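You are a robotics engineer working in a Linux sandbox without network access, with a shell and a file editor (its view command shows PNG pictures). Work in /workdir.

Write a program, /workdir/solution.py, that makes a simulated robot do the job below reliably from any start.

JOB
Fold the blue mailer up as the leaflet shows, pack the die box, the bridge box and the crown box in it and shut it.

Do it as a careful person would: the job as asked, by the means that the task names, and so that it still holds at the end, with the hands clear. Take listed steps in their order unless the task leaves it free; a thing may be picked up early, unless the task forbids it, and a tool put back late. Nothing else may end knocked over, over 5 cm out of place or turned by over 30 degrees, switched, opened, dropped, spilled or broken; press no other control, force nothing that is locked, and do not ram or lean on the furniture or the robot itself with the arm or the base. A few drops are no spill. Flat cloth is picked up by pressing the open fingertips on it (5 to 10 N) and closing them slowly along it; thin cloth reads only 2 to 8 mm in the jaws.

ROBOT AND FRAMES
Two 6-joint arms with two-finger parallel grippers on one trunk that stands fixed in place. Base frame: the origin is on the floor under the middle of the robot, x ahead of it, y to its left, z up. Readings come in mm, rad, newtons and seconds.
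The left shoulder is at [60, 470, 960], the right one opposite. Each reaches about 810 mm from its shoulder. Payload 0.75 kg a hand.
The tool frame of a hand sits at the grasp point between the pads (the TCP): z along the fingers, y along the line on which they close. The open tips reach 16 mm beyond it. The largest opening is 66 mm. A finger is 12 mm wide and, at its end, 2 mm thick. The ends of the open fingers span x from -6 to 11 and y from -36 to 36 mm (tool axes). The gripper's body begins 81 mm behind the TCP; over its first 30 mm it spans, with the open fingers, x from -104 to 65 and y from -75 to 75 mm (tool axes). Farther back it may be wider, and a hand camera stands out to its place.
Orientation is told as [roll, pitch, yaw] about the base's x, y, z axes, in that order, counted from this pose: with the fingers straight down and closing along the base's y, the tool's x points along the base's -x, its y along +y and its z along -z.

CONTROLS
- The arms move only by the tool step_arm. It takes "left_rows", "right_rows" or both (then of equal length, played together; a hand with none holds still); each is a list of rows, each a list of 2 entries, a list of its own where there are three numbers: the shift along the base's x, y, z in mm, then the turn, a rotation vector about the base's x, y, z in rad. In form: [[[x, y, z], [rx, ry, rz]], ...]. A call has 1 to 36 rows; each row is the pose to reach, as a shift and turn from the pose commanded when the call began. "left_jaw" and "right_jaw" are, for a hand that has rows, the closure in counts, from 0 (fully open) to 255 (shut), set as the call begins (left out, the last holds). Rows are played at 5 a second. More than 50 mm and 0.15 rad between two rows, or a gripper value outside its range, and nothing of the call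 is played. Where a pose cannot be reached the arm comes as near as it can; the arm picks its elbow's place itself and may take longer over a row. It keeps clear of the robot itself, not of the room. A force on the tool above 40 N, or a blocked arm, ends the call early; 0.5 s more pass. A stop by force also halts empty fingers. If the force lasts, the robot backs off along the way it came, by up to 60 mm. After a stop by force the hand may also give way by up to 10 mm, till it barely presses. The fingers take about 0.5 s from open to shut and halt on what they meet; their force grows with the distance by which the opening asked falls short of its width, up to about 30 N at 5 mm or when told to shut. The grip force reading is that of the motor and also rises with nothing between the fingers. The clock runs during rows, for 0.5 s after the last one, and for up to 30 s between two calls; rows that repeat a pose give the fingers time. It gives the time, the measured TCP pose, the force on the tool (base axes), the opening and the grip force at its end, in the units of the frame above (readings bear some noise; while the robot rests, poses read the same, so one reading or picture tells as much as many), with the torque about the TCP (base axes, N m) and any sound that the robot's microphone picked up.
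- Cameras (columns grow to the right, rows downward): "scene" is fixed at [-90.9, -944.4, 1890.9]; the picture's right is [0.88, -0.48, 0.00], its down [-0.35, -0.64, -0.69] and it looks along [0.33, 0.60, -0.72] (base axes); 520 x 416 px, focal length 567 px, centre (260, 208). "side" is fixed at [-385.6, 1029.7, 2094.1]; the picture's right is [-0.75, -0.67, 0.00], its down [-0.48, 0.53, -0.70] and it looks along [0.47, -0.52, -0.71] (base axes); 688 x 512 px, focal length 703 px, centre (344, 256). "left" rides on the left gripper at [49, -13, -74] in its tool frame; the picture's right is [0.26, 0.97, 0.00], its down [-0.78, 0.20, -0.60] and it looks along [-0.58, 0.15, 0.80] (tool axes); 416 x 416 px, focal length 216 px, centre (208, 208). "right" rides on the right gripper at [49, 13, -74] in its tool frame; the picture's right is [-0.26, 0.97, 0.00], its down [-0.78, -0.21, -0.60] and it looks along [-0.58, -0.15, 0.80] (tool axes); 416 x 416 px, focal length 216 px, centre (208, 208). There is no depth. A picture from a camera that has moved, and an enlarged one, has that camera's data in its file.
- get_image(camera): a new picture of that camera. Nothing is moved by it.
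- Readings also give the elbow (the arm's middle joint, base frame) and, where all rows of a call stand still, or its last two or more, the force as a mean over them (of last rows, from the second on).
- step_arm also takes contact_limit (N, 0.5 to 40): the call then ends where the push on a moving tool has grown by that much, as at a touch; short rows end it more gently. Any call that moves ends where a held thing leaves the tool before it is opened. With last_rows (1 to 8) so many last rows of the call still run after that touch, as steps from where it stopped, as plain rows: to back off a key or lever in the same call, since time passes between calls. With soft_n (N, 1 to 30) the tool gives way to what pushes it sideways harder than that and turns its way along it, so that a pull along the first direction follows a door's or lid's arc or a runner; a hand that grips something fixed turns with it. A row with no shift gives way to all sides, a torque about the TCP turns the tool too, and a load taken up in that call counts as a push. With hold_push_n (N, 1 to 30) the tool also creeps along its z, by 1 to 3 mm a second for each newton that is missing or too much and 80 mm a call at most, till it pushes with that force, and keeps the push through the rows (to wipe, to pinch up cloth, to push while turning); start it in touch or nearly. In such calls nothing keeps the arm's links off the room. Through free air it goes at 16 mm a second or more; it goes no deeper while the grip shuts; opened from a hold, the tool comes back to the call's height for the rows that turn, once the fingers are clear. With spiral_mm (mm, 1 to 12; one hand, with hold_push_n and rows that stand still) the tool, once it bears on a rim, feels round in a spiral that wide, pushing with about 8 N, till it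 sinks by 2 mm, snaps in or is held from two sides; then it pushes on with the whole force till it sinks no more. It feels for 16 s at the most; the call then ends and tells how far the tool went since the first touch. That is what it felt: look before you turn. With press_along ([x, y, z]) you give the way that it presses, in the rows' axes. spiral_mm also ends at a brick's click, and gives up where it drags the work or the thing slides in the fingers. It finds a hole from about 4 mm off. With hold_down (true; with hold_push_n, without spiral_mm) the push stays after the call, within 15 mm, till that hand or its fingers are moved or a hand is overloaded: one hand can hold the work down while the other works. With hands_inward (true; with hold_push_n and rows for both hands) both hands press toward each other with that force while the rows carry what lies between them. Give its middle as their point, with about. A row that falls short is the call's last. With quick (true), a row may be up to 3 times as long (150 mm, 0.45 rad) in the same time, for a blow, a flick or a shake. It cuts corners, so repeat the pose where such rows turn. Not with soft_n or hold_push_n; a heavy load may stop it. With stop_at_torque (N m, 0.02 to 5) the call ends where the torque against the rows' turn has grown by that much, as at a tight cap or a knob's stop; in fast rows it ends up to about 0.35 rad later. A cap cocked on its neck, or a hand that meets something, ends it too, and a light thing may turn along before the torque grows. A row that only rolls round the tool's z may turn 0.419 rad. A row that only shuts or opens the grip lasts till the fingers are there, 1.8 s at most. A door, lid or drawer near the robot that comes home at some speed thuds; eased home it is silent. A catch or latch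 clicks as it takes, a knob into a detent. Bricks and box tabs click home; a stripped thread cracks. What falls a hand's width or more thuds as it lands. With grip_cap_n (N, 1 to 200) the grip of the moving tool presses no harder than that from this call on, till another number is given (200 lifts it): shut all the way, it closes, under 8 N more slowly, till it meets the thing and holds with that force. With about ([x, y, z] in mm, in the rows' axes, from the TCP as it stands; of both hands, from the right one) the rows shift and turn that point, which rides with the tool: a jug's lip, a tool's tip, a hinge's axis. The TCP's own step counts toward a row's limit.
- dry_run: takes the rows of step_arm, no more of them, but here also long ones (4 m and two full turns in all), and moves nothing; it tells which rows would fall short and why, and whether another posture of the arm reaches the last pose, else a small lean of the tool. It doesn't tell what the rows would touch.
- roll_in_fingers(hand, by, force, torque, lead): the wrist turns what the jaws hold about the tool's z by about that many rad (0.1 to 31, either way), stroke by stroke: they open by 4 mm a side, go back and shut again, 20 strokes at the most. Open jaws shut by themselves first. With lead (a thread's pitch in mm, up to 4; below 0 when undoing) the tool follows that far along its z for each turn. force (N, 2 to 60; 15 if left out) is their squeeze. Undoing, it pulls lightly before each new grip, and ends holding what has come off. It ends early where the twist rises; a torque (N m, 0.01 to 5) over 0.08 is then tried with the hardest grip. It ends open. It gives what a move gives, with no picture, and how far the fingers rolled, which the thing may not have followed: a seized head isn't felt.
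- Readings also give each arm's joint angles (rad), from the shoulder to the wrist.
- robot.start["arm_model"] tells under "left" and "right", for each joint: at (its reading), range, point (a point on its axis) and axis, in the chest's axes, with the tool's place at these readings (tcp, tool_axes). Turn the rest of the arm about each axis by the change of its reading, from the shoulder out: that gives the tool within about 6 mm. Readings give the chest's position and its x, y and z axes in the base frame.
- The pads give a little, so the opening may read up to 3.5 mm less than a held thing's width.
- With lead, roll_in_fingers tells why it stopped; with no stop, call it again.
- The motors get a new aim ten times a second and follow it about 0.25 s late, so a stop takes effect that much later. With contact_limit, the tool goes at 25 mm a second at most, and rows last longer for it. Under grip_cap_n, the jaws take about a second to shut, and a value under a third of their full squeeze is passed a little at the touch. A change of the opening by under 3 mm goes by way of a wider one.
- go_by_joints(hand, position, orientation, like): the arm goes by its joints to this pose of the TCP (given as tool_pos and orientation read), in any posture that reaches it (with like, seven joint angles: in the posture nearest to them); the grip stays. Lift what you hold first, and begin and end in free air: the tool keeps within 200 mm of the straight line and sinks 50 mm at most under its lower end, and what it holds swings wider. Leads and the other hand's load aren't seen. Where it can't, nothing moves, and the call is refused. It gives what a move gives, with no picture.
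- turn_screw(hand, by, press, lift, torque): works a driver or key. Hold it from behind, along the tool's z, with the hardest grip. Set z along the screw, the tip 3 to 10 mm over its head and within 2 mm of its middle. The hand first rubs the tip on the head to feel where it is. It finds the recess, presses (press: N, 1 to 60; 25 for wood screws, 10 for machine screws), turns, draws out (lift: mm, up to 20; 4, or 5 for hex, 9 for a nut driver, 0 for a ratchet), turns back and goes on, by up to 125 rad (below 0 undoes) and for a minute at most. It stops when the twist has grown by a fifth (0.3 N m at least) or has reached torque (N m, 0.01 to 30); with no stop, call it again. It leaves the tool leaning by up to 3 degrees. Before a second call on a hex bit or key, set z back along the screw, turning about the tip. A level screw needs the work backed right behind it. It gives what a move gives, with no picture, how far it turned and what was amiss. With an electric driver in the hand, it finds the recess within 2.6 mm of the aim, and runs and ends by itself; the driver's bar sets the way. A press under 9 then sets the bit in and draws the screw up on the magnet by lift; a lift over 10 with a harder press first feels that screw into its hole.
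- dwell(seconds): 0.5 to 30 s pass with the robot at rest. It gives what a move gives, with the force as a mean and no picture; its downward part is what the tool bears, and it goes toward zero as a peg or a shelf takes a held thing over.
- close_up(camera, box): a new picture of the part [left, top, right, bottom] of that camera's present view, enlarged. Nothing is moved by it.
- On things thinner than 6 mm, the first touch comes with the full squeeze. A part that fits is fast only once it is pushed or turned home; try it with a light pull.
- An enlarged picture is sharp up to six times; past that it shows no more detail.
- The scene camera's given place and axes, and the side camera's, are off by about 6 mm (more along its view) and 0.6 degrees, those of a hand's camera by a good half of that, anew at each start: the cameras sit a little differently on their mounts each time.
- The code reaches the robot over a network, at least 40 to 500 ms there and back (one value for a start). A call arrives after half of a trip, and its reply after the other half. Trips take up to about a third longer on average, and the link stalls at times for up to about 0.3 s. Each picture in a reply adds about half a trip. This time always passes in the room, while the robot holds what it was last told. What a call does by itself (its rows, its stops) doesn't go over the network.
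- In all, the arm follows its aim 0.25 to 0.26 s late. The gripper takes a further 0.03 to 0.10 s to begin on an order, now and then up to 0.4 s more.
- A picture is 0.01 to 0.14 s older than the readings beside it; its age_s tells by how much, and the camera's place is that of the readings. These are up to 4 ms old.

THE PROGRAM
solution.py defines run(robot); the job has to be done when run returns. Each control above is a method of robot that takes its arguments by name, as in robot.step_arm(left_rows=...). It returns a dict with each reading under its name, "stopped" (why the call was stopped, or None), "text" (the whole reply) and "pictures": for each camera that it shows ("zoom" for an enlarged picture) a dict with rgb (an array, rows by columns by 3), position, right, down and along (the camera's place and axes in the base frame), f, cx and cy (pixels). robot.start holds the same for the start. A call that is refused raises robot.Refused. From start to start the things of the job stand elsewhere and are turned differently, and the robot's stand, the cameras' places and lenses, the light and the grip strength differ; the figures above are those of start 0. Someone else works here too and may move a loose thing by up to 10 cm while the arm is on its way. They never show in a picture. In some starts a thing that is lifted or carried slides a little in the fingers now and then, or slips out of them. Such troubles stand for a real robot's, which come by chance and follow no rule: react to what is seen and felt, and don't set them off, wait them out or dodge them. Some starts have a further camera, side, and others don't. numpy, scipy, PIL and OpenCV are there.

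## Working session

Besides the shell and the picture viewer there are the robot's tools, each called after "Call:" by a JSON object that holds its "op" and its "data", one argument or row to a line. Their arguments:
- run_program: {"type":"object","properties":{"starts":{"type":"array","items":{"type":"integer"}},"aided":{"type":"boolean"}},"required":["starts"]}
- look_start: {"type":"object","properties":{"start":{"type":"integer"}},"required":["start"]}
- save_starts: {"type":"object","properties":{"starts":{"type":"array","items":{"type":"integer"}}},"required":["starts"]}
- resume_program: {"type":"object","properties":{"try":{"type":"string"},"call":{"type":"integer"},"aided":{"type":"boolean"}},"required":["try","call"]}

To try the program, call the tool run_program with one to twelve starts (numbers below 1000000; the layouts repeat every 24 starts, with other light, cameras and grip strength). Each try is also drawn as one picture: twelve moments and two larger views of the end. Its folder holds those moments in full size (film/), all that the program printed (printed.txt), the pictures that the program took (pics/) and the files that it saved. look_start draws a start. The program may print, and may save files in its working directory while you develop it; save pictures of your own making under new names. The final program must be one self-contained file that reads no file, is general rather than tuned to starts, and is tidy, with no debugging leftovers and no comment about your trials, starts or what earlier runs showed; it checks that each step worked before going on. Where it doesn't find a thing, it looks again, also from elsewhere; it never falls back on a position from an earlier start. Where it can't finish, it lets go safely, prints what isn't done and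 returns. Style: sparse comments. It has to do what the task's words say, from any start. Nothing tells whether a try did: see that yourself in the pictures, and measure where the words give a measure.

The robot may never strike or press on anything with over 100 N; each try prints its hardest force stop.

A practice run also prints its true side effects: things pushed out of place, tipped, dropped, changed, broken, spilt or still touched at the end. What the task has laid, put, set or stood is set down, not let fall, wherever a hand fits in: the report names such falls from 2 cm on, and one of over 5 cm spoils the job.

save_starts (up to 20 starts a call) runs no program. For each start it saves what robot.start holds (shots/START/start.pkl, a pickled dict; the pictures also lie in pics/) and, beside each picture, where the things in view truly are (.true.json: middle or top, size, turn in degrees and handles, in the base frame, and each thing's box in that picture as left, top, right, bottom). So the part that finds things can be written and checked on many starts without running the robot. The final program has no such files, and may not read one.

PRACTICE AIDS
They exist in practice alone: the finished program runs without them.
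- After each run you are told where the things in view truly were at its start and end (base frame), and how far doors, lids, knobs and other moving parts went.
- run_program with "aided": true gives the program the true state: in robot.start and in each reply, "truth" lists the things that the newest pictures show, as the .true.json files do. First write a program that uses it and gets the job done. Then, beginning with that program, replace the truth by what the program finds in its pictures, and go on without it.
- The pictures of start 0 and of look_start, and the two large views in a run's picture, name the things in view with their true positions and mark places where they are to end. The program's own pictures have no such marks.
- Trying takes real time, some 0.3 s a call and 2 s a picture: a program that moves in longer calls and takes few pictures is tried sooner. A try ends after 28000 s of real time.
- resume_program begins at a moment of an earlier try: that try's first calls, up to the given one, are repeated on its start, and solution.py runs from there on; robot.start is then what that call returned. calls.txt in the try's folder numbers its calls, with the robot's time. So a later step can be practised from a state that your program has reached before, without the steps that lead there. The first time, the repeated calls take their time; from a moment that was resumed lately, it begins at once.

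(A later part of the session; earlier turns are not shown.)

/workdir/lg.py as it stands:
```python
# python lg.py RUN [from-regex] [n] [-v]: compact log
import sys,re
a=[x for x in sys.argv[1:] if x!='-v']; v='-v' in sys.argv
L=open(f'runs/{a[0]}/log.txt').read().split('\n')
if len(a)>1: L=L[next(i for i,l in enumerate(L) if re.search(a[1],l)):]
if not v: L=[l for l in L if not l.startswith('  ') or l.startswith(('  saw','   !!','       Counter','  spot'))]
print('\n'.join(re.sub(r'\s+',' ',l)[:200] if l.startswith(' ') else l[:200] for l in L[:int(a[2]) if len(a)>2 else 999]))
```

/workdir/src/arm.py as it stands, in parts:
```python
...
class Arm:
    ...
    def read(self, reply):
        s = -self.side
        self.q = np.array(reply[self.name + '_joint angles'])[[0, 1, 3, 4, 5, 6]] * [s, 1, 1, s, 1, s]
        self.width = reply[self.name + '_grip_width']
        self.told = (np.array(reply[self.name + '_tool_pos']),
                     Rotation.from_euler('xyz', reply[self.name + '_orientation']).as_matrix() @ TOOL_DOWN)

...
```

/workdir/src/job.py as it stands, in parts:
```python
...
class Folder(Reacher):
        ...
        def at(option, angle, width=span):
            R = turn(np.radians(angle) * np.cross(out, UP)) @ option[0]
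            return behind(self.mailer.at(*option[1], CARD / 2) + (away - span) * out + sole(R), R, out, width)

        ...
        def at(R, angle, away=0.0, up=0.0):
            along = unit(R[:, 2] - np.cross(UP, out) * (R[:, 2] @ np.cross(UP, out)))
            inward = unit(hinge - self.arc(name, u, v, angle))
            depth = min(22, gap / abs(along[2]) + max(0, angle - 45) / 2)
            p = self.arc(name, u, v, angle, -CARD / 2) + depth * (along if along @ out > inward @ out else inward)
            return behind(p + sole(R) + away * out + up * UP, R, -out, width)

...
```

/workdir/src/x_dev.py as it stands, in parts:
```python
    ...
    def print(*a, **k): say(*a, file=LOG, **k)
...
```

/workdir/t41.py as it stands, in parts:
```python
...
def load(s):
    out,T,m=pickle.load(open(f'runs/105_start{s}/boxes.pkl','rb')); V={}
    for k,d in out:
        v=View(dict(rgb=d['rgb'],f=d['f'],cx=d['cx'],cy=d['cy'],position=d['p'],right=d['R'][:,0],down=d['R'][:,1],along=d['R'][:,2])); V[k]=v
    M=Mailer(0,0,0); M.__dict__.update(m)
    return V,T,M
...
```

```bash
cd /workdir && cat > locks.py <<'EOF'
import sys,re,glob
for d in sorted(sum([glob.glob(f'runs/{r}_start*') for r in sys.argv[1:]],[])):
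    try: L=open(d+'/log.txt').read().split('\n')
    except: continue
    for i,l in enumerate(L):
        if l.startswith('lock the'):
            blk=[]
            for k in L[i+1:]:
                if k and not k.startswith(' '): break
                blk.append(k)
            def get(tag,n=-1):
                x=[b for b in blk if b.strip().startswith(tag+' #')]
                if not x: return '-'
                x=x[n]; at=re.search(r'at\[(.*?)\]',x).group(1).split(); w=re.search(r' w([\d.]+)',x).group(1); F=re.search(r'F\[(.*?)\]',x).group(1).split()
                ang=x.split(']')[-1].split()
                return f"v{abs(float(at[1])):.0f} w{float(at[2]):.0f} o{w} "+(f"F{F[2]} " if tag=='slid' else '')+'/'.join(a.split('.')[0] for a in ang[-5:] )
            lean=[b for b in blk if 'z[' in b]
            z=re.search(r'>\[(.*?)\]',lean[0]).group(1) if lean else ''
            ev=''.join('C' if 'click' in b else 'S' for b in blk if '!!' in b)
            print(d[5:].replace('_start','/'),l[9],z.replace(' ',''),'|',get('roll'),'|',get('full'),'|',get('slid'),'|',get('left').split()[-1],ev)
EOF
python locks.py 114 113
```

```text
114/10 l 0.1,-0.03,-0.99 | v80 w13 o30.3 89/87/77 | v91 w9 o8.6 90/70/110/83/88 | v91 w1 o9.9 F11. 89/77/102/83/88 | 89/77/101/None/88 
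114/10 r 0.21,0.03,-0.98 | v80 w18 o30.1 89/88/74 | v87 w10 o8.3 90/69/111/85/None | v87 w7 o9.4 F9. 89/75/104/85/None | 89/75/103/85/None S
114/11 l 0.1,-0.03,-0.99 | v81 w13 o30.8 89/89/74 | v89 w11 o8.8 90/69/110/83/88 | v90 w1 o9.6 F13. 89/79/100/83/88 | 89/79/99/None/88 
114/11 r 0.0,0.09,-1.0 | v79 w18 o30.3 89/89/73 | v86 w7 o9.1 89/69/110/84/None | v88 w6 o9.4 F8. 89/71/108/84/None | 89/73/106/84/None S
114/13 l 0.1,-0.03,-0.99 | v81 w13 o30.8 89/89/75 | v89 w12 o8.7 89/70/109/83/88 | v90 w2 o9.7 F14. 89/80/100/83/88 | 89/79/99/None/88 
114/13 r 0.21,0.03,-0.98 | v80 w20 o29.8 89/88/73 | v87 w11 o8.5 89/70/109/85/None | v87 w2 o9.3 F20. 89/80/99/85/None | 89/80/98/85/None C
114/16 l 0.1,-0.03,-0.99 | v79 w12 o29.8 89/89/75 | v90 w11 o8.4 90/69/110/83/89 | v90 w1 o9.5 F9. 89/79/100/83/89 | 89/79/99/None/89 
114/16 r -0.0,0.09,-1.0 | v81 w16 o29.6 89/88/75 | v87 w10 o8.5 89/70/109/85/None | v87 w2 o9.9 F18. 89/80/99/85/None | 89/80/98/85/None C
114/17 l 0.21,-0.03,-0.98 | v81 w16 o30.0 89/89/74 | v91 w10 o8.7 90/70/110/83/88 | v91 w4 o9.6 F23. 89/80/99/83/88 | 89/80/98/None/88 C
114/17 l 0.21,-0.03,-0.98 | v85 w12 o30.2 89/85/93 | v83 w12 o8.5 89/85/94/83/88 | v84 w5 o9.4 F12. 89/85/94/83/88 | 89/85/94/None/88 
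114/17 r -0.0,0.09,-1.0 | v81 w16 o29.1 90/88/75 | v82 w11 o20.4 89/82/85/85/None | v83 w0 o22.0 F16. 89/78/90/84/None | 50/51/52/85/None 
114/17 r -0.0,0.09,-1.0 | v81 w16 o29.8 88/81/84 | v83 w11 o12.4 89/69/108/85/None | v84 w1 o11.1 F16. 89/69/109/85/None | 50/49/64/85/None 
114/17 r 0.1,0.09,-0.99 | v82 w14 o30.1 89/73/93 | v84 w9 o9.2 89/69/110/85/None | v85 w2 o10.0 F14. 89/80/99/85/None | 89/79/99/85/None C
114/18 l 0.21,-0.03,-0.98 | v78 w16 o29.9 89/88/75 | v90 w10 o8.4 89/72/108/83/87 | v90 w2 o9.5 F15. 89/80/99/83/87 | 89/80/99/None/87 C
114/18 r -0.0,0.09,-1.0 | v79 w19 o30.4 89/89/74 | v79 w13 o20.4 89/83/83/84/None | v81 w0 o22.5 F17. 89/79/89/84/None | 51/52/52/84/None 
114/18 r 0.1,0.09,-0.99 | v81 w17 o30.2 88/81/84 | v84 w11 o9.0 89/70/109/84/None | v84 w2 o10.0 F19. 89/80/99/84/None | 89/80/98/84/None C
114/20 l 0.1,-0.03,-0.99 | v80 w14 o30.4 89/86/79 | v89 w11 o8.8 90/70/110/83/88 | v91 w3 o9.6 F17. 89/78/101/83/88 | 89/78/100/None/88 
114/20 l 0.1,-0.03,-0.99 | - | - | - | - S
114/20 l 0.21,-0.03,-0.98 | - | - | - | - S
114/20 r -0.0,0.09,-1.0 | v80 w16 o29.8 89/90/72 | v86 w13 o8.8 89/70/109/85/None | v88 w1 o9.7 F17. 89/80/99/85/None | 89/80/98/85/None C
114/22 l 0.1,-0.03,-0.99 | v80 w13 o31.7 89/89/74 | v91 w10 o8.4 90/70/110/83/89 | v91 w2 o9.5 F14. 89/79/100/83/89 | 89/79/99/None/89 
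114/22 r 0.0,0.09,-1.0 | v79 w16 o29.9 89/88/74 | v86 w11 o8.6 89/70/109/85/None | v86 w-0 o9.5 F17. 89/80/99/85/None | 89/80/98/85/None C
114/23 l 0.1,-0.03,-0.99 | v79 w14 o30.2 89/89/75 | v89 w11 o8.7 89/70/109/83/88 | v91 w2 o9.6 F12. 89/80/99/83/88 | 89/80/99/None/88 C
114/23 l 0.1,-0.03,-0.99 | v83 w12 o30.1 89/86/93 | v84 w10 o8.4 89/86/94/83/88 | v84 w2 o9.3 F9. 89/86/94/83/88 | 89/85/94/None/88 
114/23 r -0.0,0.09,-1.0 | v79 w19 o30.0 89/88/74 | v86 w10 o8.7 89/71/109/84/None | v87 w0 o9.2 F19. 89/81/98/84/None | 89/81/98/84/None C
114/24 l 0.1,-0.03,-0.99 | v79 w15 o30.4 89/89/74 | v88 w10 o8.4 89/71/109/83/87 | v88 w8 o8.5 F27. 89/80/100/83/88 | 89/80/99/None/88 C
114/24 r 0.21,0.03,-0.98 | v80 w19 o29.8 89/88/73 | v87 w11 o8.6 89/70/109/85/None | v89 w2 o9.1 F21. 89/79/100/85/None | 89/79/99/85/None 
114/27 l 0.21,-0.03,-0.98 | v80 w14 o29.8 89/88/75 | v87 w12 o8.7 90/69/110/83/89 | v85 w11 o8.8 F21. 90/70/109/83/89 | 89/69/109/None/89 S
114/27 l 0.21,-0.03,-0.98 | v82 w12 o30.3 89/73/95 | v86 w11 o8.4 90/68/111/82/89 | v87 w6 o9.4 F18. 89/72/108/82/89 | 52/49/63/None/89 
114/27 l 0.21,-0.03,-0.98 | v83 w12 o29.6 89/74/97 | v85 w11 o8.2 90/69/110/82/89 | v86 w6 o9.3 F16. 90/70/109/82/89 | 52/49/63/None/89 
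114/27 l 0.21,-0.03,-0.98 | v83 w12 o29.4 89/74/97 | v85 w10 o8.4 90/68/111/82/89 | v84 w6 o9.1 F19. 90/69/110/82/89 | 52/49/64/None/89 
114/27 l 0.21,-0.03,-0.98 | v83 w14 o29.4 89/74/96 | v85 w11 o8.2 90/68/111/82/89 | v85 w6 o9.2 F17. 90/69/110/82/89 | 52/49/64/None/89 
114/27 l 0.21,-0.03,-0.98 | v83 w13 o30.3 89/74/97 | v84 w11 o8.0 90/68/111/82/89 | v84 w6 o9.2 F17. 90/69/110/82/89 | 52/48/64/None/89 
114/31 l 0.21,-0.03,-0.98 | v79 w13 o30.1 89/89/74 | v88 w12 o8.1 90/69/110/83/89 | v87 w11 o8.2 F18. 90/69/110/83/89 | 89/69/109/None/89 S
```

```bash
cd /workdir && sed -n 383,393p runs/114_start27/calls.txt | cut -c1-400; grep -h "held thing" runs/11[0-4]*/calls.txt | cut -c1-300 | head -8; python lg.py 114_start31 '^lock the left' 30 -v | cut -c1-250
```

```text
383 684.3 s get_image
384 685.5 s step_arm
385 686.6 s step_arm
386 687.6 s step_arm
387 689.4 s step_arm
388 690.6 s step_arm
389 691.0 s get_image
390 692.4 s step_arm
391 694.4 s step_arm
392 694.8 s get_image
393 696.6 s step_arm
lock the left side
 left z[0.21, -0.2, -0.96]>[0.21, -0.03, -0.98] x[1. 0. 0.2] other at[ 59.7 -72.6 46.4] z[0.02, 0.93, -0.37] x[-0.1 -0.4 -0.9] gap 105
 roll #340 at[-5.8 83.4 64.6] e[ 0.2 -0.9 -0.8] F[ 5. -7. -4.] w65.9 [385.0, 113.0, 742.0] 69.1 62.8 39.6
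 roll #342 at[-5.1 68.5 64.3] e[0.9 1.7 0.1] F[-4. 9. 3.] w50.3 [385.0, 113.0, 742.0] 90.3 52.3 34.7
 roll #344 at[-4.1 66.2 33.7] e[1.9 0.2 1.9] F[-4. 9. 3.] w50.2 [385.0, 113.0, 741.0] 89.9 78.3 49.4
 roll #346 at[-5.8 79.1 13. ] e[ 0.2 -5.6 1.4] F[ 0. -2. 3.] w30.1 [386.0, 111.0, 741.0] 89.9 89.0 74.4
 !! 350 stopped in row 2 (left hand): the held thing left the tool; the commanded p [array([-1., 2., 1.]), array([-4., -2., 0.])] []
 full #352 at[-5.6 87.8 11.5] e[0.7 1.2 0.6] F[ 3. -2. -5.] w8.1 [386.0, 114.0, 742.0] 90.0 69.1 110.9 83.6 89.5
 slid #355 at[-5.7 86.9 11. ] e[0.3 2.2 5.4] F[ 2. 1. 18.] w8.2 [386.0, 113.0, 742.0] 90.0 69.7 110.3 83.6 89.4
 left #359 at[-19.9 80.8 98.3] e[ 2.7 -6.7 8.5] F[ 1. -1. -5.] w35.5 [386.0, 115.0, 742.0] 89.9 69.4 109.4 None 89.2
 guesses [2164, 1950]
 saw z21 #364 t556 [379.2 112.5] 7.9 e[-6.8 -2.5 -0.5] 0.9 0.61 lfe=81(90) lo=90 lt=79(69) li=101(109)
press the left side home
 left z[0.17, 0.0, -0.98]>[0.17, 0.0, -0.98] x[-0. 1. 0.] other at[ 60.2 -73.8 46.4] z[0.01, 0.93, -0.37] x[-0.1 -0.4 -0.9] gap 104
 resync left [1.7 3.3 3.3 3.2]
 seat #372 at[-6.3 81.4 67.6] e[-0.3 -3.6 1.2] F[ 4. -1. 22.] w0.0 [385.0, 115.0, 742.0] 45.7 None 89.4
 saw z22 #378 t574 [379.1 113.1] 7.9 e[-5.9 -1.9 -0.5] 0.9 0.44 lo=91(51) lt=122(46) li=104(65)
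let go of the mailer
 saw z23 #387 t589 [379.1 120.5] 5.2 e[ 8.1 -28.5 -2.5] 8.2 0.04 fr=48(69) ba=46 lfe=90? lbe=90? lo=89(50) lt=85(46) li=95(63) rfe=-69(-58)
 saw z24 #387 t589 [399.2 147.9] -12.0 e[28.2 -1.1 -2.5] -9.0 0.08 fr=50(69) ba=58(45) lo=89(50) lt=85(46) li=95(63) rfe=-69(-58)
 resync right [3.1 0.1 2.4 0.3]
 saw z25 #392 t596 [383.1 118.9] 7.0 e[ 12.1 -30.1 -2.5] 10.0 0.04 fr=48(69) ba=46 lo=90(50) lt=85(46) li=95(63) rfe=-69(-58)
 saw z26 #392 t596 [397.6 148.3] -12.8 e[26.6 -0.7 -2.5] -9.8 0.09 fr=51(69) ba=58(45) lo=89(50) lt=85(46) li=95(63) rfe=-69(-58)
 saw z27 #396 t603 [381.1 107.8] 5.0 e[ 10.1 -41.2 -2.5] 8.0 0.04 fr=45(69) ba=49(45) lo=90(50) lt=85(46) li=95(63) rfe=-69(-58)
 saw z28 #396 t603 [430.8 172.6] -21.6 e[59.8 23.6 -2.5] -18.6 0.04 fr=45(69) ba=58(45) lo=90(50) lt=85(46) li=95(63) rfe=-69(-58)
Traceback (most recent call last):
 File "solution.py", line 2519, in run
 b.work(); say('DONE', b.calls, round(time.process_time()), {k: n for k, n in b.tries.items() if n > 1})
 ~~~~~~^^
 File "solution.py", line 2326, in work
```

```bash
cd /workdir && python lg.py 114_start20 '^lock the left' 30 -v | cut -c1-250;  python lg.py 114_start17 '^lock the left' 16 -v | cut -c1-250; python lg.py 114_start23 '^lock the left' 16 -v | cut -c1-250
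```

```text
lock the left side
 left z[0.1, -0.21, -0.97]>[0.1, -0.03, -0.99] x[1. 0. 0.1] other at[ 61.3 -70.8 34.5] z[0.0, 0.88, -0.47] x[-0.1 -0.5 -0.9] gap 103
 roll #364 at[-5.8 84.9 63.8] e[ 0.2 0.6 -1.2] F[ 4. -6. -4.] w65.9 [355.0, 116.0, 742.0] 64.0 57.2 50.9
 roll #366 at[-5.2 68.4 64.3] e[0.8 1.7 0.6] F[-4. 6. 2.] w50.2 [355.0, 116.0, 742.0] 87.7 51.6 45.7
 roll #368 at[-4.1 66.8 33.8] e[1.9 0.8 2.5] F[-3. 8. 3.] w50.0 [355.0, 116.0, 741.0] 86.0 70.0 61.5
 roll #370 at[-4.9 80.2 13.8] e[ 1.1 -4.6 2.7] F[-1. -4. 5.] w30.4 [355.0, 115.0, 741.0] 89.0 86.5 79.2
 full #375 at[-5.6 89.3 10.6] e[ 0.4 4.6 -0.5] F[-1. -1. 8.] w8.8 [352.0, 121.0, 741.0] 90.0 70.1 110.0 83.6 88.1
 slid #378 at[-8. 90.8 2.6] e[-2. 6. -2.4] F[-1. -1. 17.] w9.6 [351.0, 122.0, 741.0] 89.7 78.8 101.4 83.6 88.2
 left #382 at[-12.8 90.5 89. ] e[ 1.6 3. -1.6] F[ 1. 1. -6.] w36.3 [350.0, 120.0, 742.0] 89.6 78.6 100.6 None 88.2
 guesses [1711, 1546]
 saw z22 #387 t679 [348.6 119.6] 7.7 e[-1.4 -0.4 -0.5] -0.3 0.51 lfe=82(90) lo=90 lt=79 li=101
press the left side home
 left z[0.17, 0.0, -0.98]>[0.17, 0.0, -0.98] x[-0. 1. 0.] other at[ 66.2 -75.5 34.5] z[-0.0, 0.88, -0.47] x[-0.1 -0.5 -0.9] gap 99
 !! 392 None ['heard: click, click']
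 seat #393 at[-7.6 84.5 67.4] e[-1.6 -0.5 1. ] F[ 4. -2. 27.] w0.0 [350.0, 120.0, 741.0] 88.0 None 88.1
 saw z23 #399 t696 [348.6 118.3] 7.8 e[-1.4 -1.7 0.5] -0.2 0.55 lfe=82(90) lt=71(87) li=94
lock the left side
 left z[0.1, -0.21, -0.97]>[0.1, -0.03, -0.99] x[1. 0. 0.1] other at[ 66.3 -74.2 34.5] z[-0.0, 0.88, -0.47] x[-0.1 -0.5 -0.9] gap 99
 !! 400 stopped in row 22 (left hand): the force on the tool passed its limit at 46 [array([ 3., -1., -1.]), array([ 0., -2., -1.])] []
could not lock the left side: a move was cut short: stopped in row 22 (left hand): the force on the tool passed its limit at 46 N (the readings are from after the stop); the commanded pose is now the 
 saw z24 #406 t712 [360.1 110. ] 7.6 e[-0.9 -2. -0.5] -0.4 0.58 lfe=85(90) lt=72(90) li=93(90)
lock the left side
 left z[0.21, -0.2, -0.96]>[0.21, -0.03, -0.98] x[1. 0. 0.2] other at[ 56.2 -64.3 34.5] z[-0.0, 0.88, -0.47] x[-0.1 -0.5 -0.9] gap 101
 resync left [0.8 1.3 1.8 0.4]
 !! 408 stopped in row 22 (left hand): the force on the tool passed its limit at 48 [array([0., 1., 1.]), array([ 5., 2., -2.])] []
could not lock the left side: a move was cut short: stopped in row 22 (left hand): the force on the tool passed its limit at 48 N (the readings are from after the stop); the commanded pose is now the 
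 resync left [0.3 1.3 0.1 1.3]
 saw z25 #415 t733 [372.7 103. ] 6.8 e[-1.3 -1. -0.5] -0.2 0.62 lfe=86(90) lbe=90? lt=86(91) li=93(89)
let go of the mailer
 saw z26 #423 t752 [371. 105.3] 6.8 e[-2. 0.3 0.5] -0.2 0.71 lt=85(91) li=95(89) rfe=-74(-70)
lock the left side
 left z[0.21, -0.2, -0.96]>[0.21, -0.03, -0.98] x[1. 0. 0.2] other at[ 61.6 -71.5 34.5] z[0.01, 0.88, -0.47] x[-0.1 -0.5 -0.9] gap 103
 roll #385 at[-5. 84.4 65.5] e[1. 0.1 0.1] F[ 6. -7. -4.] w66.0 [372.0, 113.0, 742.0] 73.7 59.9 41.3
 roll #387 at[-5. 68.5 63.6] e[ 1. 1.7 -0.6] F[-4. 8. 2.] w50.4 [372.0, 113.0, 742.0] 87.8 55.3 39.9
 roll #389 at[-4.9 66.2 33.3] e[1.1 0.2 1.4] F[-4. 7. 4.] w50.4 [372.0, 113.0, 741.0] 86.8 76.4 56.0
 roll #391 at[-5.4 80.6 15.5] e[ 0.6 -4.2 3.9] F[ 1. -4. 6.] w30.0 [372.0, 113.0, 741.0] 89.0 89.6 74.8
 full #397 at[-6.5 91.2 9.8] e[-0.5 6.5 -1.8] F[-2. -2. 11.] w8.7 [369.0, 119.0, 741.0] 90.0 70.0 110.0 83.7 88.7
 !! 399 None ['heard: click, click']
 slid #400 at[-6.8 90.6 4.4] e[-0.8 5.9 -1.2] F[-0. -1. 23.] w9.6 [369.0, 119.0, 741.0] 89.7 80.8 99.5 83.7 88.7
 left #404 at[-20.4 91.3 87.5] e[ 2.2 3.8 -2.3] F[-1. 2. -6.] w35.5 [371.0, 116.0, 742.0] 89.6 80.6 98.7 None 88.7
 guesses [1695, 1545]
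 saw z24 #409 t686 [366.7 112.7] 7.6 e[-3.3 -3.3 0.5] -1.4 0.62 lfe=81(90) lo=90 lt=65(81) li=101(99) rbe=3(-1)
press the left side home
 left z[0.17, 0.0, -0.98]>[0.17, 0.0, -0.98] x[-0. 1. 0.] other at[ 63.9 -72.4 34.5] z[-0.01, 0.88, -0.47] x[-0.1 -0.5 -0.9] gap 100
 seat #416 at[-6.6 83.5 68.5] e[-0.6 -1.5 2.1] F[ 1. 2. 29.] w0.0 [370.0, 116.0, 741.0] 88.3 None 88.7
 saw z25 #422 t706 [366.2 112.7] 7.8 e[-3.8 -3.3 0.5] -1.2 0.63 lfe=81(90) lt=57(87) li=94 rbe=3(-1)
lock the left side
 left z[0.1, -0.21, -0.97]>[0.1, -0.03, -0.99] x[1. 0. 0.1] other at[ 61.7 -72.7 34.5] z[0.02, 0.88, -0.47] x[-0.1 -0.5 -0.9] gap 103
 roll #280 at[-5.7 84.1 65.2] e[ 0.3 -0.1 0.3] F[ 3. -7. -3.] w66.1 [351.0, 117.0, 742.0] 65.2 60.5 44.8
 roll #282 at[-4.5 67.8 63.7] e[ 1.5 1.1 -0. ] F[-4. 8. 2.] w50.1 [351.0, 117.0, 742.0] 87.8 51.6 40.2
 roll #284 at[-4.9 66. 32.7] e[ 1.1 -0. 1.4] F[-4. 8. 4.] w50.1 [351.0, 117.0, 741.0] 86.6 75.5 55.6
 roll #286 at[-5.5 78.7 14.5] e[ 0.5 -6.1 3.4] F[-1. -2. 5.] w30.2 [353.0, 115.0, 741.0] 89.0 89.3 75.3
 full #292 at[-5.1 89.4 10.7] e[ 0.9 4.7 -0.3] F[ 0. -5. 10.] w8.7 [349.0, 122.0, 741.0] 89.9 70.6 109.5 83.7 88.7
 !! 294 None ['heard: click, click']
 slid #295 at[-7.4 90.6 1.7] e[-1.4 5.8 -3.3] F[ 3. -9. 12.] w9.6 [349.0, 122.0, 741.0] 89.7 80.4 99.9 83.7 88.7
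 left #299 at[-12.2 93.1 88.4] e[ 2.2 5.5 -2.2] F[ 0. 1. -5.] w36.4 [349.0, 121.0, 742.0] 89.6 80.2 99.1 None 88.7
 guesses [1669, 1538]
 saw z17 #304 t538 [348.5 117.6] 8.6 e[ 0.5 -2.4 -0.5] -0.4 0.56 lfe=83(90) lo=90 lt=79 li=108(99) rbe=2(-2)
press the left side home
 left z[0.17, 0.0, -0.98]>[0.17, 0.0, -0.98] x[-0. 1. 0.] other at[ 64.9 -74.9 34.5] z[0.01, 0.88, -0.47] x[-0.1 -0.5 -0.9] gap 100
 seat #310 at[-7.4 85.5 66.5] e[-1.4 0.5 0.1] F[ 4. 2. 25.] w0.0 [348.0, 120.0, 741.0] 88.2 None 88.6
 saw z18 #316 t556 [348.4 117.1] 8.7 e[ 0.4 -2.9 0.5] -0.3 0.60 lfe=83(90) lt=48(87) li=100(92) rbe=2(-2)
```

```bash
cd /workdir && grep -h "could not.*cut short" runs/1[01]*/log.txt | sed 's/.*cut short: //; s/row [0-9]*/row N/; s/at [0-9]* N/at X N/' | sort | uniq -c | sort -rn | cut -c1-400 | head; for s in 10 11; do python lg.py 114_start$s '^lock the right' 12 -v | cut -c1-200 | grep -v ' roll '; done; for d in runs/114_start*; do echo $d $(grep -E "^(lock|press) the (left|right)|heard" $d/log.txt | sed 's/lock the left.*/L/; s/lock the right.*/R/; s/press the.*/p/; s/.*heard: \(.*\).\]/(\1)/' | tr '\n' ' '); done
```

```text
     21 stopped in row N (left hand): the force on the tool passed its limit at X N (the readings are from after the stop); the commanded pose is now the measured one
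     14 stopped in row N (left hand): the held thing left the tool; the commanded pose is now the measured one
      2 stopped in row N (right hand): the held thing left the tool; the commanded pose is now the measured one
lock the right side
 right z[0.21, 0.2, -0.96]>[0.21, 0.03, -0.98] x[ 1. -0. 0.2] other at[-59.6 52. 44.4] z[0.05, -0.34, -0.94] x[-0. -0.9 0.3] gap 25
 !! 493 stopped in row 2 (right hand): the held thing left the tool; the commanded [array([-0., -2., 1.]), array([-3., -6., -1.])] []
 full #495 at[ -7.4 -87.2 10.5] e[-0.4 2.4 1.9] F[-2. -3. -3.] w8.3 [360.0, 101.0, 742.0] 90.0 69.0 111.0 85.1 None
 slid #498 at[ -7.8 -86.6 7.3] e[-1.8 -1.9 1.7] F[ 2. -0. 9.] w9.4 [359.0, 102.0, 742.0] 89.8 75.8 104.4 85.1 None
 left #502 at[-20. -77.1 105.5] e[ 2.6 10.4 15.8] F[10. 14. -3.] w36.3 [360.0, 101.0, 743.0] 89.7 75.9 103.3 85.1 None
 resync right [1.1 0.2 0.3 0.1]
 guesses [1679, 1430]
lock the right side
 right z[0.0, 0.26, -0.97]>[0.0, 0.09, -1.0] x[ 1. -0. 0.] other at[-63. 52.9 44.4] z[0.05, -0.34, -0.94] x[-0. -0.9 0.3] gap 37
 !! 453 stopped in row 2 (right hand): the held thing left the tool; the commanded [array([-1., 2., 1.]), array([ 7., 10., -2.])] []
 full #455 at[ -8. -86.2 6.9] e[-0.6 0.8 0.5] F[ 2. 2. -8.] w9.1 [353.0, 96.0, 742.0] 89.9 69.8 110.2 84.7 None
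 slid #458 at[ -7.3 -87.7 6.4] e[-1.3 -3. 2.5] F[-0. -1. 8.] w9.4 [353.0, 96.0, 742.0] 89.9 71.4 108.6 84.7 None
 left #462 at[ -2.9 -84.3 105.3] e[ 3.1 7.3 15.7] F[-0. -0. -6.] w36.4 [353.0, 95.0, 744.0] 89.8 73.0 106.1 84.7 None
 resync right [1.6 0.1 1.2 0.1]
 guesses [1638, 1490]
runs/114_start10 L p (click, click) R p (click, click)
runs/114_start11 L p (click, click) R p (click, click)
runs/114_start13 L p (click, click) R (click, click) p
runs/114_start16 L p (click, click) R (click, click) p
runs/114_start17 L (click, click) p L R R R (click, click) p
runs/114_start18 L (click, click) p R R (click, click) p
runs/114_start20 L p (click, click) L L R (click, click) p
runs/114_start22 L p (click, click) R (click, click) p
runs/114_start23 L (click, click) p L R (click, click) p
runs/114_start24 L (click, click) p R p (click, click)
runs/114_start27 L L L L L L
runs/114_start31 L p
```

```bash
cd /workdir && for s in 17 11 10 13; do echo == $s; grep -E "spot (die|bri|cro).*local" runs/114_start$s/log.txt | cut -c1-120; python lg.py 114_start$s '^shut the lid' 26 -v | cut -c1-200 | grep -v settled; done
```

```text
== 17
  spot die box [357.6 100.8 743. ] 100 local[-2.8 36.2] e[-6.4 -4.2] -1 z753.0 tilt0
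  spot bridge box [397.5  39.2 743. ] 101 local[ 24.9 -31.3] e[-4.5 -3.8] -0 z752.0 tilt0
  spot crown box [355.   36.2 743. ] 100 local[-17.7 -26.4] e[-5.  -2.8] -2 z752.0 tilt0
shut the lid
 left z[-0.0, -0.28, -0.96]>[-0.05, -0.28, -0.96] x[-0. 1. -0.3] other at[ 0. -83.5 66.9] z[-0.0, 0.62, -0.79] x[-1. -0. 0.] gap 27
 in #800 at[ 88.1 9.3 209.3] e[ 0.9 -0.7 -0.5] F[11. -8. 2.] w65.8 [367.0, 132.0, 742.0] 0.0 44.3 83.5
 in #802 at[ 70.9 11.7 197.3] e[3.7 1.7 0.5] F[12. -8. 2.] w65.7 [367.0, 132.0, 742.0] 7.5 53.5 83.6
 in #804 at[ 36.3 12.1 181.3] e[4.6 2.1 3.5] F[ 9. -4. 2.] w65.9 [367.0, 131.0, 741.0] 22.2 63.9 83.7
 in #806 at[ 11.8 12. 161.6] e[1.7 2. 2.1] F[ 9. -6. 2.] w65.8 [367.0, 131.0, 741.0] 35.3 68.6 83.7
 in #810 at[ -6.4 9.9 138.1] e[-2. -0.1 1.1] F[2. 1. 6.] w65.8 [367.0, 131.0, 741.0] 48.3 73.1 83.7
 in #813 at[-12.1 9.3 112.7] e[-1.9 -0.7 0.1] F[-1. 0. 6.] w65.8 [367.0, 131.0, 741.0] 58.9 88.2 None
 in #816 at[-8.5 9.7 98.8] e[ 1. -0.3 1. ] F[-2. -1. 5.] w65.8 [367.0, 131.0, 741.0] 65.1 104.4 None
 in #819 at[-11.5 9.5 88.4] e[ 2.9 -0.5 1.7] F[ 3. -7. -2.] w65.8 [367.0, 131.0, 741.0] 74.1 106.5 None
 in #821 at[-15.2 9.2 82.1] e[ 4.3 -0.8 3.9] F[-0. -2. 4.] w65.8 [368.0, 131.0, 741.0] 79.9 103.5 None
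 in #823 at[-14.6 11.5 81.2] e[ 2.5 1.5 11.5] F[-14. 14. 23.] w63.7 [369.0, 131.0, 741.0] 83.8 88.9 None
 free #825 at[-68. 9.5 219.1] e[-1. -0.5 -0.5] F[ 1. 1. -5.] w65.9 [369.0, 131.0, 741.0] 83.2 89.1
 guesses [941, 972, 776]
 saw z49 #831 t1360 [366.5 128.8] 4.5 e[-2.5 -2.2 0.5] -0.5 0.51 li=83 tu=90
press the lid home
 press #835 at[-20.4 -9.3 90.9] e[ 4.6 -9.3 25. ] F[-1. 4. 37.] w13.6 [375.0, 123.0, 741.0] 84.2 88.8 83.7 83.6
 saw z50 #841 t1377 [368.6 124.5] 3.7 e[-3.4 -2.5 0.5] -0.3 0.50
the mailer is folded, packed and shut

== 11
  spot die box [365.5  98.  743. ] 99 local[ 4.  37.2] e[5.5 2. ] -0 z753.0 tilt0
  spot bridge box [397.9  37.6 743. ] 100 local[ 26.  -27.1] e[7.9 0.6] 0 z752.0 tilt0
  spot crown box [355.   34.9 743. ] 10 local[-16.4 -23.1] e[7.  1.9] 1 z752.0 tilt0
shut the lid
 left z[0.0, -0.28, -0.96]>[-0.05, -0.28, -0.96] x[-0. 1. -0.3] other at[ -0. -83.5 66.9] z[0.0, 0.62, -0.79] x[-1. -0. -0.] gap 27
 in #680 at[ 88. 11.8 209. ] e[ 1.2 1.8 -1. ] F[10. -9. 1.] w66.2 [353.0, 124.0, 743.0] 0.1 43.2 83.7
 in #682 at[ 68.6 13.2 196.7] e[2.5 3.2 0.8] F[ 7. -7. 1.] w65.9 [353.0, 124.0, 742.0] 8.5 52.4 83.7
 in #684 at[ 38.3 13.9 179.1] e[4.8 3.9 1.5] F[ 9. -7. 2.] w66.1 [353.0, 124.0, 742.0] 21.0 66.1 83.8
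 in #686 at[ 14.7 12.9 160.6] e[2.7 2.9 1.4] F[ 6. -6. 2.] w66.2 [353.0, 124.0, 742.0] 34.2 70.9 83.8
 in #690 at[ -5.5 9.3 136.4] e[-3. -0.7 -0.3] F[1. 0. 5.] w66.2 [353.0, 124.0, 742.0] 48.0 74.3 83.8
 in #696 at[ -5.2 8.3 114.4] e[ 3.2 -1.7 2. ] F[-1. -2. 7.] w66.2 [353.0, 124.0, 741.0] 55.0 97.4 None
 in #700 at[-5.5 12.9 95.8] e[ 2.2 2.9 -1.8] F[-1. -3. 5.] w66.2 [353.0, 124.0, 741.0] 62.7 110.1 None
 in #706 at[-7.5 10.4 88.6] e[5.1 0.4 2.1] F[ 2. -8. -1.] w66.2 [353.0, 124.0, 741.0] 63.0 112.7 None
 in #708 at[-10.1 11.9 80.1] e[7.5 1.9 2.1] F[-0. -2. 5.] w66.2 [353.0, 124.0, 741.0] 65.3 113.0 None
 in #710 at[-14.6 10.9 78.5] e[2.4 0.9 8.9] F[-10. 14. 19.] w65.4 [354.0, 124.0, 741.0] 83.4 89.3 None
 free #712 at[-68.4 10.2 218.7] e[-1.4 0.2 -0.9] F[ 1. 1. -6.] w65.9 [354.0, 124.0, 741.0] 70.8 90.7
 guesses [1064, 1078, 906]
 saw z42 #718 t1121 [359.8 123.7] 8.7 e[ 5.8 -1.3 0.5] 0.7 0.49 li=72 tu=91
shut the lid
 left z[0.26, -0.28, -0.92]>[-0.05, -0.28, -0.96] x[ 0.1 1. -0.3] other at[ -0. -83.5 66.9] z[0.0, 0.62, -0.79] x[-1. 0. -0.] gap 27
 in #727 at[-20.8 11.3 82.3] e[ 4.5 1.3 -0.5] F[-1. -2. 5.] w65.9 [354.0, 125.0, 742.0] 70.9 96.7 None
 in #729 at[-18. 13.8 76.8] e[8.3 3.8 0.3] F[ 0. -2. 4.] w65.9 [354.0, 125.0, 742.0] 72.9 101.6 None
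 in #731 at[-14. 9.4 78.8] e[ 3. -0.6 9.1] F[-8. 11. 19.] w65.0 [355.0, 124.0, 741.0] 83.5 89.3 None
 free #733 at[-66.7 10.2 217.6] e[ 0.4 0.2 -2. ] F[ 0. 0. -4.] w66.1 [355.0, 124.0, 741.0] 48.8 65.2
 guesses [1182, 1071, 1180]
== 10
  spot die box [360.9  91.7 743. ] 100 local[-0.6 34.9] e[-3.1 -3.3] -0 z753.0 tilt0
  spot bridge box [396.4  33.2 743. ] 99 local[ 25.7 -28.8] e[-2.6 -3.8] -1 z752.0 tilt0
  spot crown box [355.9  30.7 743. ] 98 local[-14.6 -25.3] e[-3.1 -4.3] 0 z752.0 tilt0
shut the lid
 left z[0.0, -0.28, -0.96]>[-0.05, -0.28, -0.96] x[-0. 1. -0.3] other at[ -0. -83.5 66.9] z[0.0, 0.62, -0.79] x[-1. 0. -0.] gap 27
 in #706 at[ 89.2 12.3 209. ] e[ 1. 2.3 -1.4] F[10. -9. 2.] w65.7 [360.0, 129.0, 741.0] -0.2 42.4 83.6
 in #708 at[ 70.2 13.4 196.9] e[3.4 3.4 0.8] F[10. -8. 2.] w65.7 [360.0, 129.0, 741.0] 7.8 51.9 83.6
 in #710 at[ 36.9 12.5 180.8] e[3.5 2.5 3.2] F[ 9. -7. 1.] w65.7 [359.0, 129.0, 741.0] 20.8 63.6 83.7
 in #712 at[ 14.4 12.6 160.1] e[2.5 2.6 0.8] F[ 7. -7. 2.] w65.6 [359.0, 129.0, 741.0] 32.8 71.4 83.7
 in #716 at[ -4.7 8.7 137.3] e[-2.1 -1.3 0.6] F[2. 0. 6.] w65.7 [361.0, 127.0, 741.0] 46.4 73.5 None
 in #722 at[ -2.3 11.3 114.3] e[6.1 1.3 2. ] F[ 1. -1. 6.] w65.7 [377.0, 129.0, 741.0] 59.7 70.0 None
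 in #728 at[-2.3 10.6 98.7] e[5.4 0.6 1.1] F[1. 0. 5.] w65.7 [388.0, 128.0, 741.0] 70.1 59.6 None
 in #732 at[-6.4 12.8 87.3] e[6.3 2.8 0.9] F[ 5. -8. -2.] w65.7 [392.0, 129.0, 741.0] 76.6 57.6 None
 in #734 at[-9.6 13.4 80.2] e[8.1 3.4 2.2] F[ 1. -2. 5.] w65.6 [393.0, 129.0, 741.0] 80.9 57.3 None
 in #736 at[-14.3 14.1 70.2] e[2.7 4.1 0.6] F[-8. 9. 9.] w65.1 [395.0, 128.0, 741.0] 94.7 7.3 None
 free #738 at[-66.5 11.7 218.7] e[ 0.5 1.7 -0.9] F[ 1. 1. -6.] w65.5 [385.0, 126.0, 741.0] 53.0 29.3
 guesses [407, 595, 535]
 saw z46 #744 t1096 [361.6 126.3] 3.2 e[-28.4 -6.7 0.5] 0.2 0.18 li=34(53) tu=43(31)
 guesses [1226, 1099, 663]
 saw z47 #744 t1096 [388.6 128.1] 2.3 e[-1.4 -4.9 0.5] -0.7 0.46 li=56(53) tu=43(31)
bring the mailer back into place
 Counter({'finger tuck': 24, 'body tuck': 6})
 Counter({"finger ('wing', 1)": 24, 'finger tuck': 11, 'the platform': 1})
 Counter({'q2-': 20, 'finger tuck': 9, "finger ('wing', -1)": 6, 'the platform': 1})
could not bring the mailer back into place: no hand can get hold of the mailer
== 13
  spot die box [358.4  95.3 743. ] 98 local[ 1.2 33.6] e[-6.6  5.3] 0 z753.0 tilt0
  spot bridge box [392.5  36.6 743. ] 99 local[ 26.9 -28.8] e[-5.5  5.6] 1 z752.0 tilt0
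  spot crown box [346.3  33.9 743. ] 8 local[-19.3 -25.3] e[-5.7  6.9] 1 z752.0 tilt0
shut the lid
 left z[-0.0, -0.28, -0.96]>[-0.05, -0.28, -0.96] x[-0. 1. -0.3] other at[ 0. -83.5 66.9] z[-0.0, 0.62, -0.79] x[-1. -0. 0.] gap 27
 in #636 at[ 86. 12.4 208.8] e[ 1.2 2.4 -0.4] F[12. -9. 0.] w65.7 [363.0, 121.0, 742.0] 0.3 44.6 83.8
 in #638 at[ 68.8 12.7 196.6] e[3.8 2.7 1.1] F[10. -7. 2.] w65.6 [363.0, 121.0, 742.0] 7.5 57.1 83.8
 in #640 at[ 38.2 12.4 178.7] e[4.5 2.4 1.2] F[ 9. -6. 2.] w65.1 [363.0, 121.0, 742.0] 20.1 69.7 83.9
 in #642 at[ 15.3 12.4 160.8] e[3.1 2.4 1.6] F[ 8. -6. 1.] w65.5 [363.0, 120.0, 742.0] 32.9 72.9 83.9
 in #646 at[ -3.3 8.9 137.1] e[-1. -1.1 0.3] F[1. 1. 7.] w65.9 [363.0, 120.0, 742.0] 45.6 78.2 83.9
 in #649 at[ -8.6 8.4 114.1] e[-0.4 -1.6 1.7] F[-0. -1. 6.] w66.1 [363.0, 120.0, 741.0] 55.3 91.3 None
 in #652 at[-6.7 8.9 99.2] e[ 0.8 -1.1 1.7] F[-1. 0. 6.] w66.1 [363.0, 120.0, 741.0] 61.8 105.3 None
 in #655 at[-9.4 9.2 88.3] e[ 3. -0.8 1.9] F[ 3. -7. -1.] w66.1 [363.0, 120.0, 741.0] 71.0 108.3 None
 in #657 at[-11.7 11.5 79.6] e[5.7 1.5 1.6] F[-1. -3. 5.] w66.0 [363.0, 120.0, 741.0] 75.5 107.2 None
 in #659 at[-17. 13.3 67.1] e[ 0. 3.3 -2.5] F[-6. 6. 5.] w65.2 [363.0, 120.0, 741.0] 98.5 80.1 None
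 free #661 at[-66.2 11. 218.7] e[ 0.8 1. -1. ] F[ 1. 0. -6.] w65.3 [363.0, 120.0, 742.0] 98.5 80.2
 guesses [1177, 1019, 855]
 saw z40 #667 t1053 [358.8 126.9] 7.2 e[-4.2 5.9 0.5] 1.2 0.55 li=98 tu=73(80)
press the lid home
 press #671 at[-24.9 1.1 64.5] e[ 0.1 1.1 -1.4] F[ 3. -2. 7.] w14.4 [363.0, 121.0, 741.0] 98.5 80.1 83.9 83.9
 saw z41 #677 t1068 [358.4 127.1] 7.2 e[-4.6 5.1 0.5] 1.2 0.54 tu=74(80)
push the board back
 push #687 at[ 199.2 -388.8 -0.2] e[0.1 0.6 0.4] F[-19. 1. 4.] w0.1 [554.0, -109.0, 742.0] 11.0
 push right (24-120j) (-4+20j) from [ 566.7 -134.1] 10.0 expect [ 559.3 -115.5] 10.0
 spot board [550.2 -94.8 740. ] 12 e[-3.8 14.2] 1 z742.0 tilt0
```

```bash
cd /workdir && sed -n 1,75p src/model.py; for s in 10 11 13 16 17 18 20 22 23 24; do echo == $s $(grep -E "spot die.*local" runs/114_start$s/log.txt | sed 's/.*local/local/' | cut -c1-60) $(python lg.py 114_start$s '^fold the (left|right) wing' 60 -v | grep -E "pushed|saw" | grep -oE "(pushed.*\] [0-9.]+|[lr]w=[0-9()?]*)" | sed 's/pushed.*\] /p/' | tr '\n' ' '); done
```

```text
# ---------------------------------------------------------------- the mailer
# Mailer axes: u toward the lid, v to the left, w up from the card's middle plane.
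TABLE = 740.0
CARD = 3.0
HALF_U, HALF_V, WALL = 56.5, 88.25, 65.0


def _mirror(half):
    return half + [(u, -v) for u, v in reversed(half)]


def _arc(u, v, r, a0, a1, n):
    return [(u + r * np.cos(a), v + r * np.sin(a)) for a in np.radians(np.linspace(a0, a1, n))]


def _panels():
    """name: (parent, a point on the crease, direction away from it, outline)"""
    ear = [(59.9, 85), (59.9, 133.7), (63.5, 137.3), (103.3, 137.3), (117.2, 113.1), (119.7, 85)]
    wing = [(125.0, 76.7), (126.5, 86.6), (129.9, 96.5), (135.8, 105.8), (144.8, 114.5), (156.4, 124),
            (169.7, 133.4), (204.5, 133.4), (225.0, 76.7)]
    out = {
        'base': (None, (0, 0), (1, 0), _mirror([(-HALF_U, HALF_V), (HALF_U, HALF_V)])),
        'front': ('base', (-HALF_U, 0), (-1, 0), _mirror([(-121.5, 86), (-HALF_U, 86)])),
        'back': ('base', (HALF_U, 0), (1, 0), _mirror([(HALF_U, 86), (121.5, 86)])),
        'lid': ('back', (121.5, 0), (1, 0), _mirror([(121.5, 78), (231.3, 78)])),
        'tuck': ('lid', (231.3, 0), (1, 0), _mirror([(231.3, 72.7)] + _arc(268.5, 50.7, 22, 90, 0, 5))),
    }
    for s in (1, -1):
        def side(points, su=1):
            return [(su * u, s * v) for u, v in points]
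        out['front_ear', s] = ('front', (0, 85 * s), (0, s), side(ear, -1))
        out['back_ear', s] = ('back', (0, 85 * s), (0, s), side(ear))
        out['wing', s] = ('lid', (0, 76.7 * s), (0, s), side(wing))
        out['outer', s] = ('base', (0, HALF_V * s), (0, s),
                           side([(-58, HALF_V), (-58, 153.25), (58, 153.25), (58, HALF_V)]))
        out['top', s] = (('outer', s), (0, 153.25 * s), (0, s),
                         side([(-53.8, 153.25), (-53.8, 160.25), (53.8, 160.25), (53.8, 153.25)]))
        out['inner', s] = (('top', s), (0, 160.25 * s), (0, s),
                           side([(-53.8, 160.25), (-50.8, 223.2), (50.8, 223.2), (53.8, 160.25)]))
    return out


PANELS = _panels()
NAMES = list(PANELS)
INDEX = {n: i for i, n in enumerate(NAMES)}
PARENT = [INDEX.get(PANELS[n][0], -1) for n in NAMES]
PIVOT = np.array([[*PANELS[n][1], 0] for n in NAMES], float)
AXIS = np.cross([[*PANELS[n][2], 0] for n in NAMES], [0, 0, 1.0])
OUTLINE = [np.array(PANELS[n][3], float) for n in NAMES]
MOVES = np.eye(len(NAMES), dtype=bool)
for _i in range(1, len(NAMES)):
    MOVES[_i] |= MOVES[PARENT[_i]]


def _inside(i, uv, margin=0.0):
    """Which of these points of the flat blank lie in panel i, grown by margin."""
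    a = OUTLINE[i]
    e = np.roll(a, -1, 0) - a
    n = np.column_stack([e[:, 1], -e[:, 0]]) / np.linalg.norm(e, axis=1)[:, None]
    n *= np.sign(((a - a.mean(0)) * n).sum(1))[:, None]
    return (uv @ n.T - (a * n).sum(1) < margin).all(-1)


def _edge_samples(step=4.0):
    """Rows of panel, u, v, outward normal, and the crease that the edge lies on (0 for a cut edge)."""
    rows = []

    def add(i, a, b, centre, sign=1):
        a, b = np.asarray(a, float), np.asarray(b, float)
        length = np.linalg.norm(b - a)
        n = np.array([b[1] - a[1], a[0] - b[0]]) / length
        n *= sign * np.sign(n @ (a - centre))
        count = max(1, int(length / step))
        for t in (np.arange(count) + 0.5) / count:
            p = a + t * (b - a)
== 10 local[-0.6 34.9] e[-3.1 -3.3] -0 z753.0 tilt0 p168.9 rw=90 p172.0 lw=90
== 11 local[ 4. 37.2] e[5.5 2. ] -0 z753.0 tilt0 p169.4 rw=90 p172.0 lw=90
== 13 local[ 1.2 33.6] e[-6.6 5.3] 0 z753.0 tilt0 p168.3 rw=90 p172.0 lw=90
== 16 local[-0.2 32.5] e[-4.1 1.8] -0 z753.0 tilt0 p172.0 rw=90 p172.0 lw=90
== 17 local[-2.8 36.2] e[-6.4 -4.2] -1 z753.0 tilt0 p167.6 rw=90 p172.0 lw=90(93)
== 18 local[ 1.7 35.3] e[-4.9 0.5] -1 z753.0 tilt0 p170.9 rw=90 p172.0 lw=90
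== 20 local[ 2.2 33.2] e[-2.6 -0.9] -0 z753.0 tilt0 p170.2 rw=90 p171.0 lw=90
== 22 local[ 2.9 37.7] e[-0.3 -0.9] -0 z753.0 tilt0 p171.1 rw=91(93) p172.0 lw=92(94)
== 23 local[ 2.2 33.8] e[-2.5 -2.3] -0 z753.0 tilt0 p169.3 rw=91 p172.0 lw=91
== 24 local[ 5.8 33.6] e[0.5 8.2] 0 z753.0 tilt0 p171.6 rw=91 p172.0 lw=90
```

```bash
cd /workdir && ls runs/114_start17/film | tail -5; ls runs/114_start17/z4[6-9]* runs/114_start17/z5*; python - <<'EOF'
import pickle,glob
for s in (10,11,13,16,17,18,20,22,23,24):
    for f in sorted(glob.glob(f'/workdir/runs/114_start{s}/v*.pkl')):
        import sys; sys.path.insert(0,'/workdir')
        d=pickle.load(open(f,'rb')); T=d['truth']
        g=lambda n:T.get('blue mailer '+n,{}).get('now')
        if (g('lid') or 0)>40 or ((g('left lid wing') or 0)>60): print(s,f[-7:],g('lid'),g('left lid wing'),g('right lid wing'), g('tuck flap'))
EOF
```

```text
07_654s.png
08_817s.png
09_1011s.png
10_1183s.png
11_1387s.png
runs/114_start17/z46_look.png
runs/114_start17/z47_look.png
runs/114_start17/z48_look.png
runs/114_start17/z49_look.png
runs/114_start17/z50_look.png
10 v44.pkl None 91.3 88.5 42.3
10 v45.pkl -1.0 91.1 88.4 42.3
10 v46.pkl 52.6 90.9 88.5 30.8
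10 v47.pkl 52.6 90.9 88.5 30.8
10 v48.pkl 53.1 90.9 88.5 29.1
10 v49.pkl 58.1 90.9 88.6 29.3
10 v50.pkl 56.9 90.9 88.6 29.3
10 v51.pkl 56.9 90.9 88.6 29.3
10 v52.pkl 56.9 90.9 88.6 29.3
10 v53.pkl 56.9 90.9 88.6 29.3
10 v54.pkl 56.9 90.9 88.6 29.3
10 v55.pkl 56.9 90.9 88.6 29.3
10 v56.pkl 56.9 90.9 88.6 29.3
11 v40.pkl None 91.6 89.6 43.0
11 v41.pkl -0.8 91.5 89.5 43.0
11 v42.pkl 70.7 91.5 89.4 90.7
11 v43.pkl 49.2 91.5 89.4 65.4
11 v44.pkl 50.6 91.5 89.3 65.1
11 v45.pkl 68.9 91.4 89.3 89.9
11 v46.pkl 52.4 91.2 89.3 65.5
11 v47.pkl 52.4 91.2 89.3 65.5
11 v48.pkl 51.1 91.2 89.3 65.2
11 v49.pkl 51.1 91.2 89.3 65.2
11 v50.pkl 72.0 91.2 89.2 90.6
13 v38.pkl None 91.4 88.5 44.5
13 v39.pkl -1.0 91.3 88.4 44.5
13 v40.pkl 98.4 91.2 None 80.2
13 v41.pkl 98.5 91.2 None 80.1
13 v42.pkl 98.5 91.2 None 80.1
16 v36.pkl None 91.9 91.0 44.7
16 v37.pkl -1.0 91.8 91.0 44.7
16 v38.pkl 97.6 91.8 None 80.9
16 v39.pkl 98.6 91.8 None 80.1
17 v47.pkl None 92.8 89.3 44.2
17 v48.pkl -1.3 92.7 89.3 44.1
17 v49.pkl 83.2 92.7 None 89.2
17 v50.pkl 83.3 92.8 89.3 89.1
18 v40.pkl None 91.4 89.0 43.8
18 v41.pkl -0.8 91.2 88.9 43.8
18 v42.pkl 97.8 91.2 None 80.7
18 v43.pkl 98.6 91.2 None 80.1
20 v44.pkl None 91.2 90.6 43.9
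20 v45.pkl -0.7 91.0 90.5 43.9
20 v46.pkl 98.2 91.0 None 80.5
20 v47.pkl 98.4 91.0 None 80.3
20 v48.pkl 98.4 91.0 None 80.3
22 v36.pkl None 94.1 92.7 44.7
22 v37.pkl -1.0 94.1 92.7 44.7
22 v38.pkl 95.6 94.0 None 82.5
22 v39.pkl 98.6 94.0 None 80.0
23 v38.pkl None 92.9 90.3 44.7
23 v39.pkl -1.0 92.8 90.3 44.7
23 v40.pkl 98.2 92.8 None 80.4
23 v41.pkl 98.6 92.8 None 80.0
24 v41.pkl None 92.1 91.0 44.5
24 v42.pkl -1.1 92.0 91.0 44.5
24 v43.pkl 96.5 92.0 None 81.9
24 v44.pkl 98.6 92.0 None 80.0
24 v45.pkl 98.6 92.0 None 80.0
```

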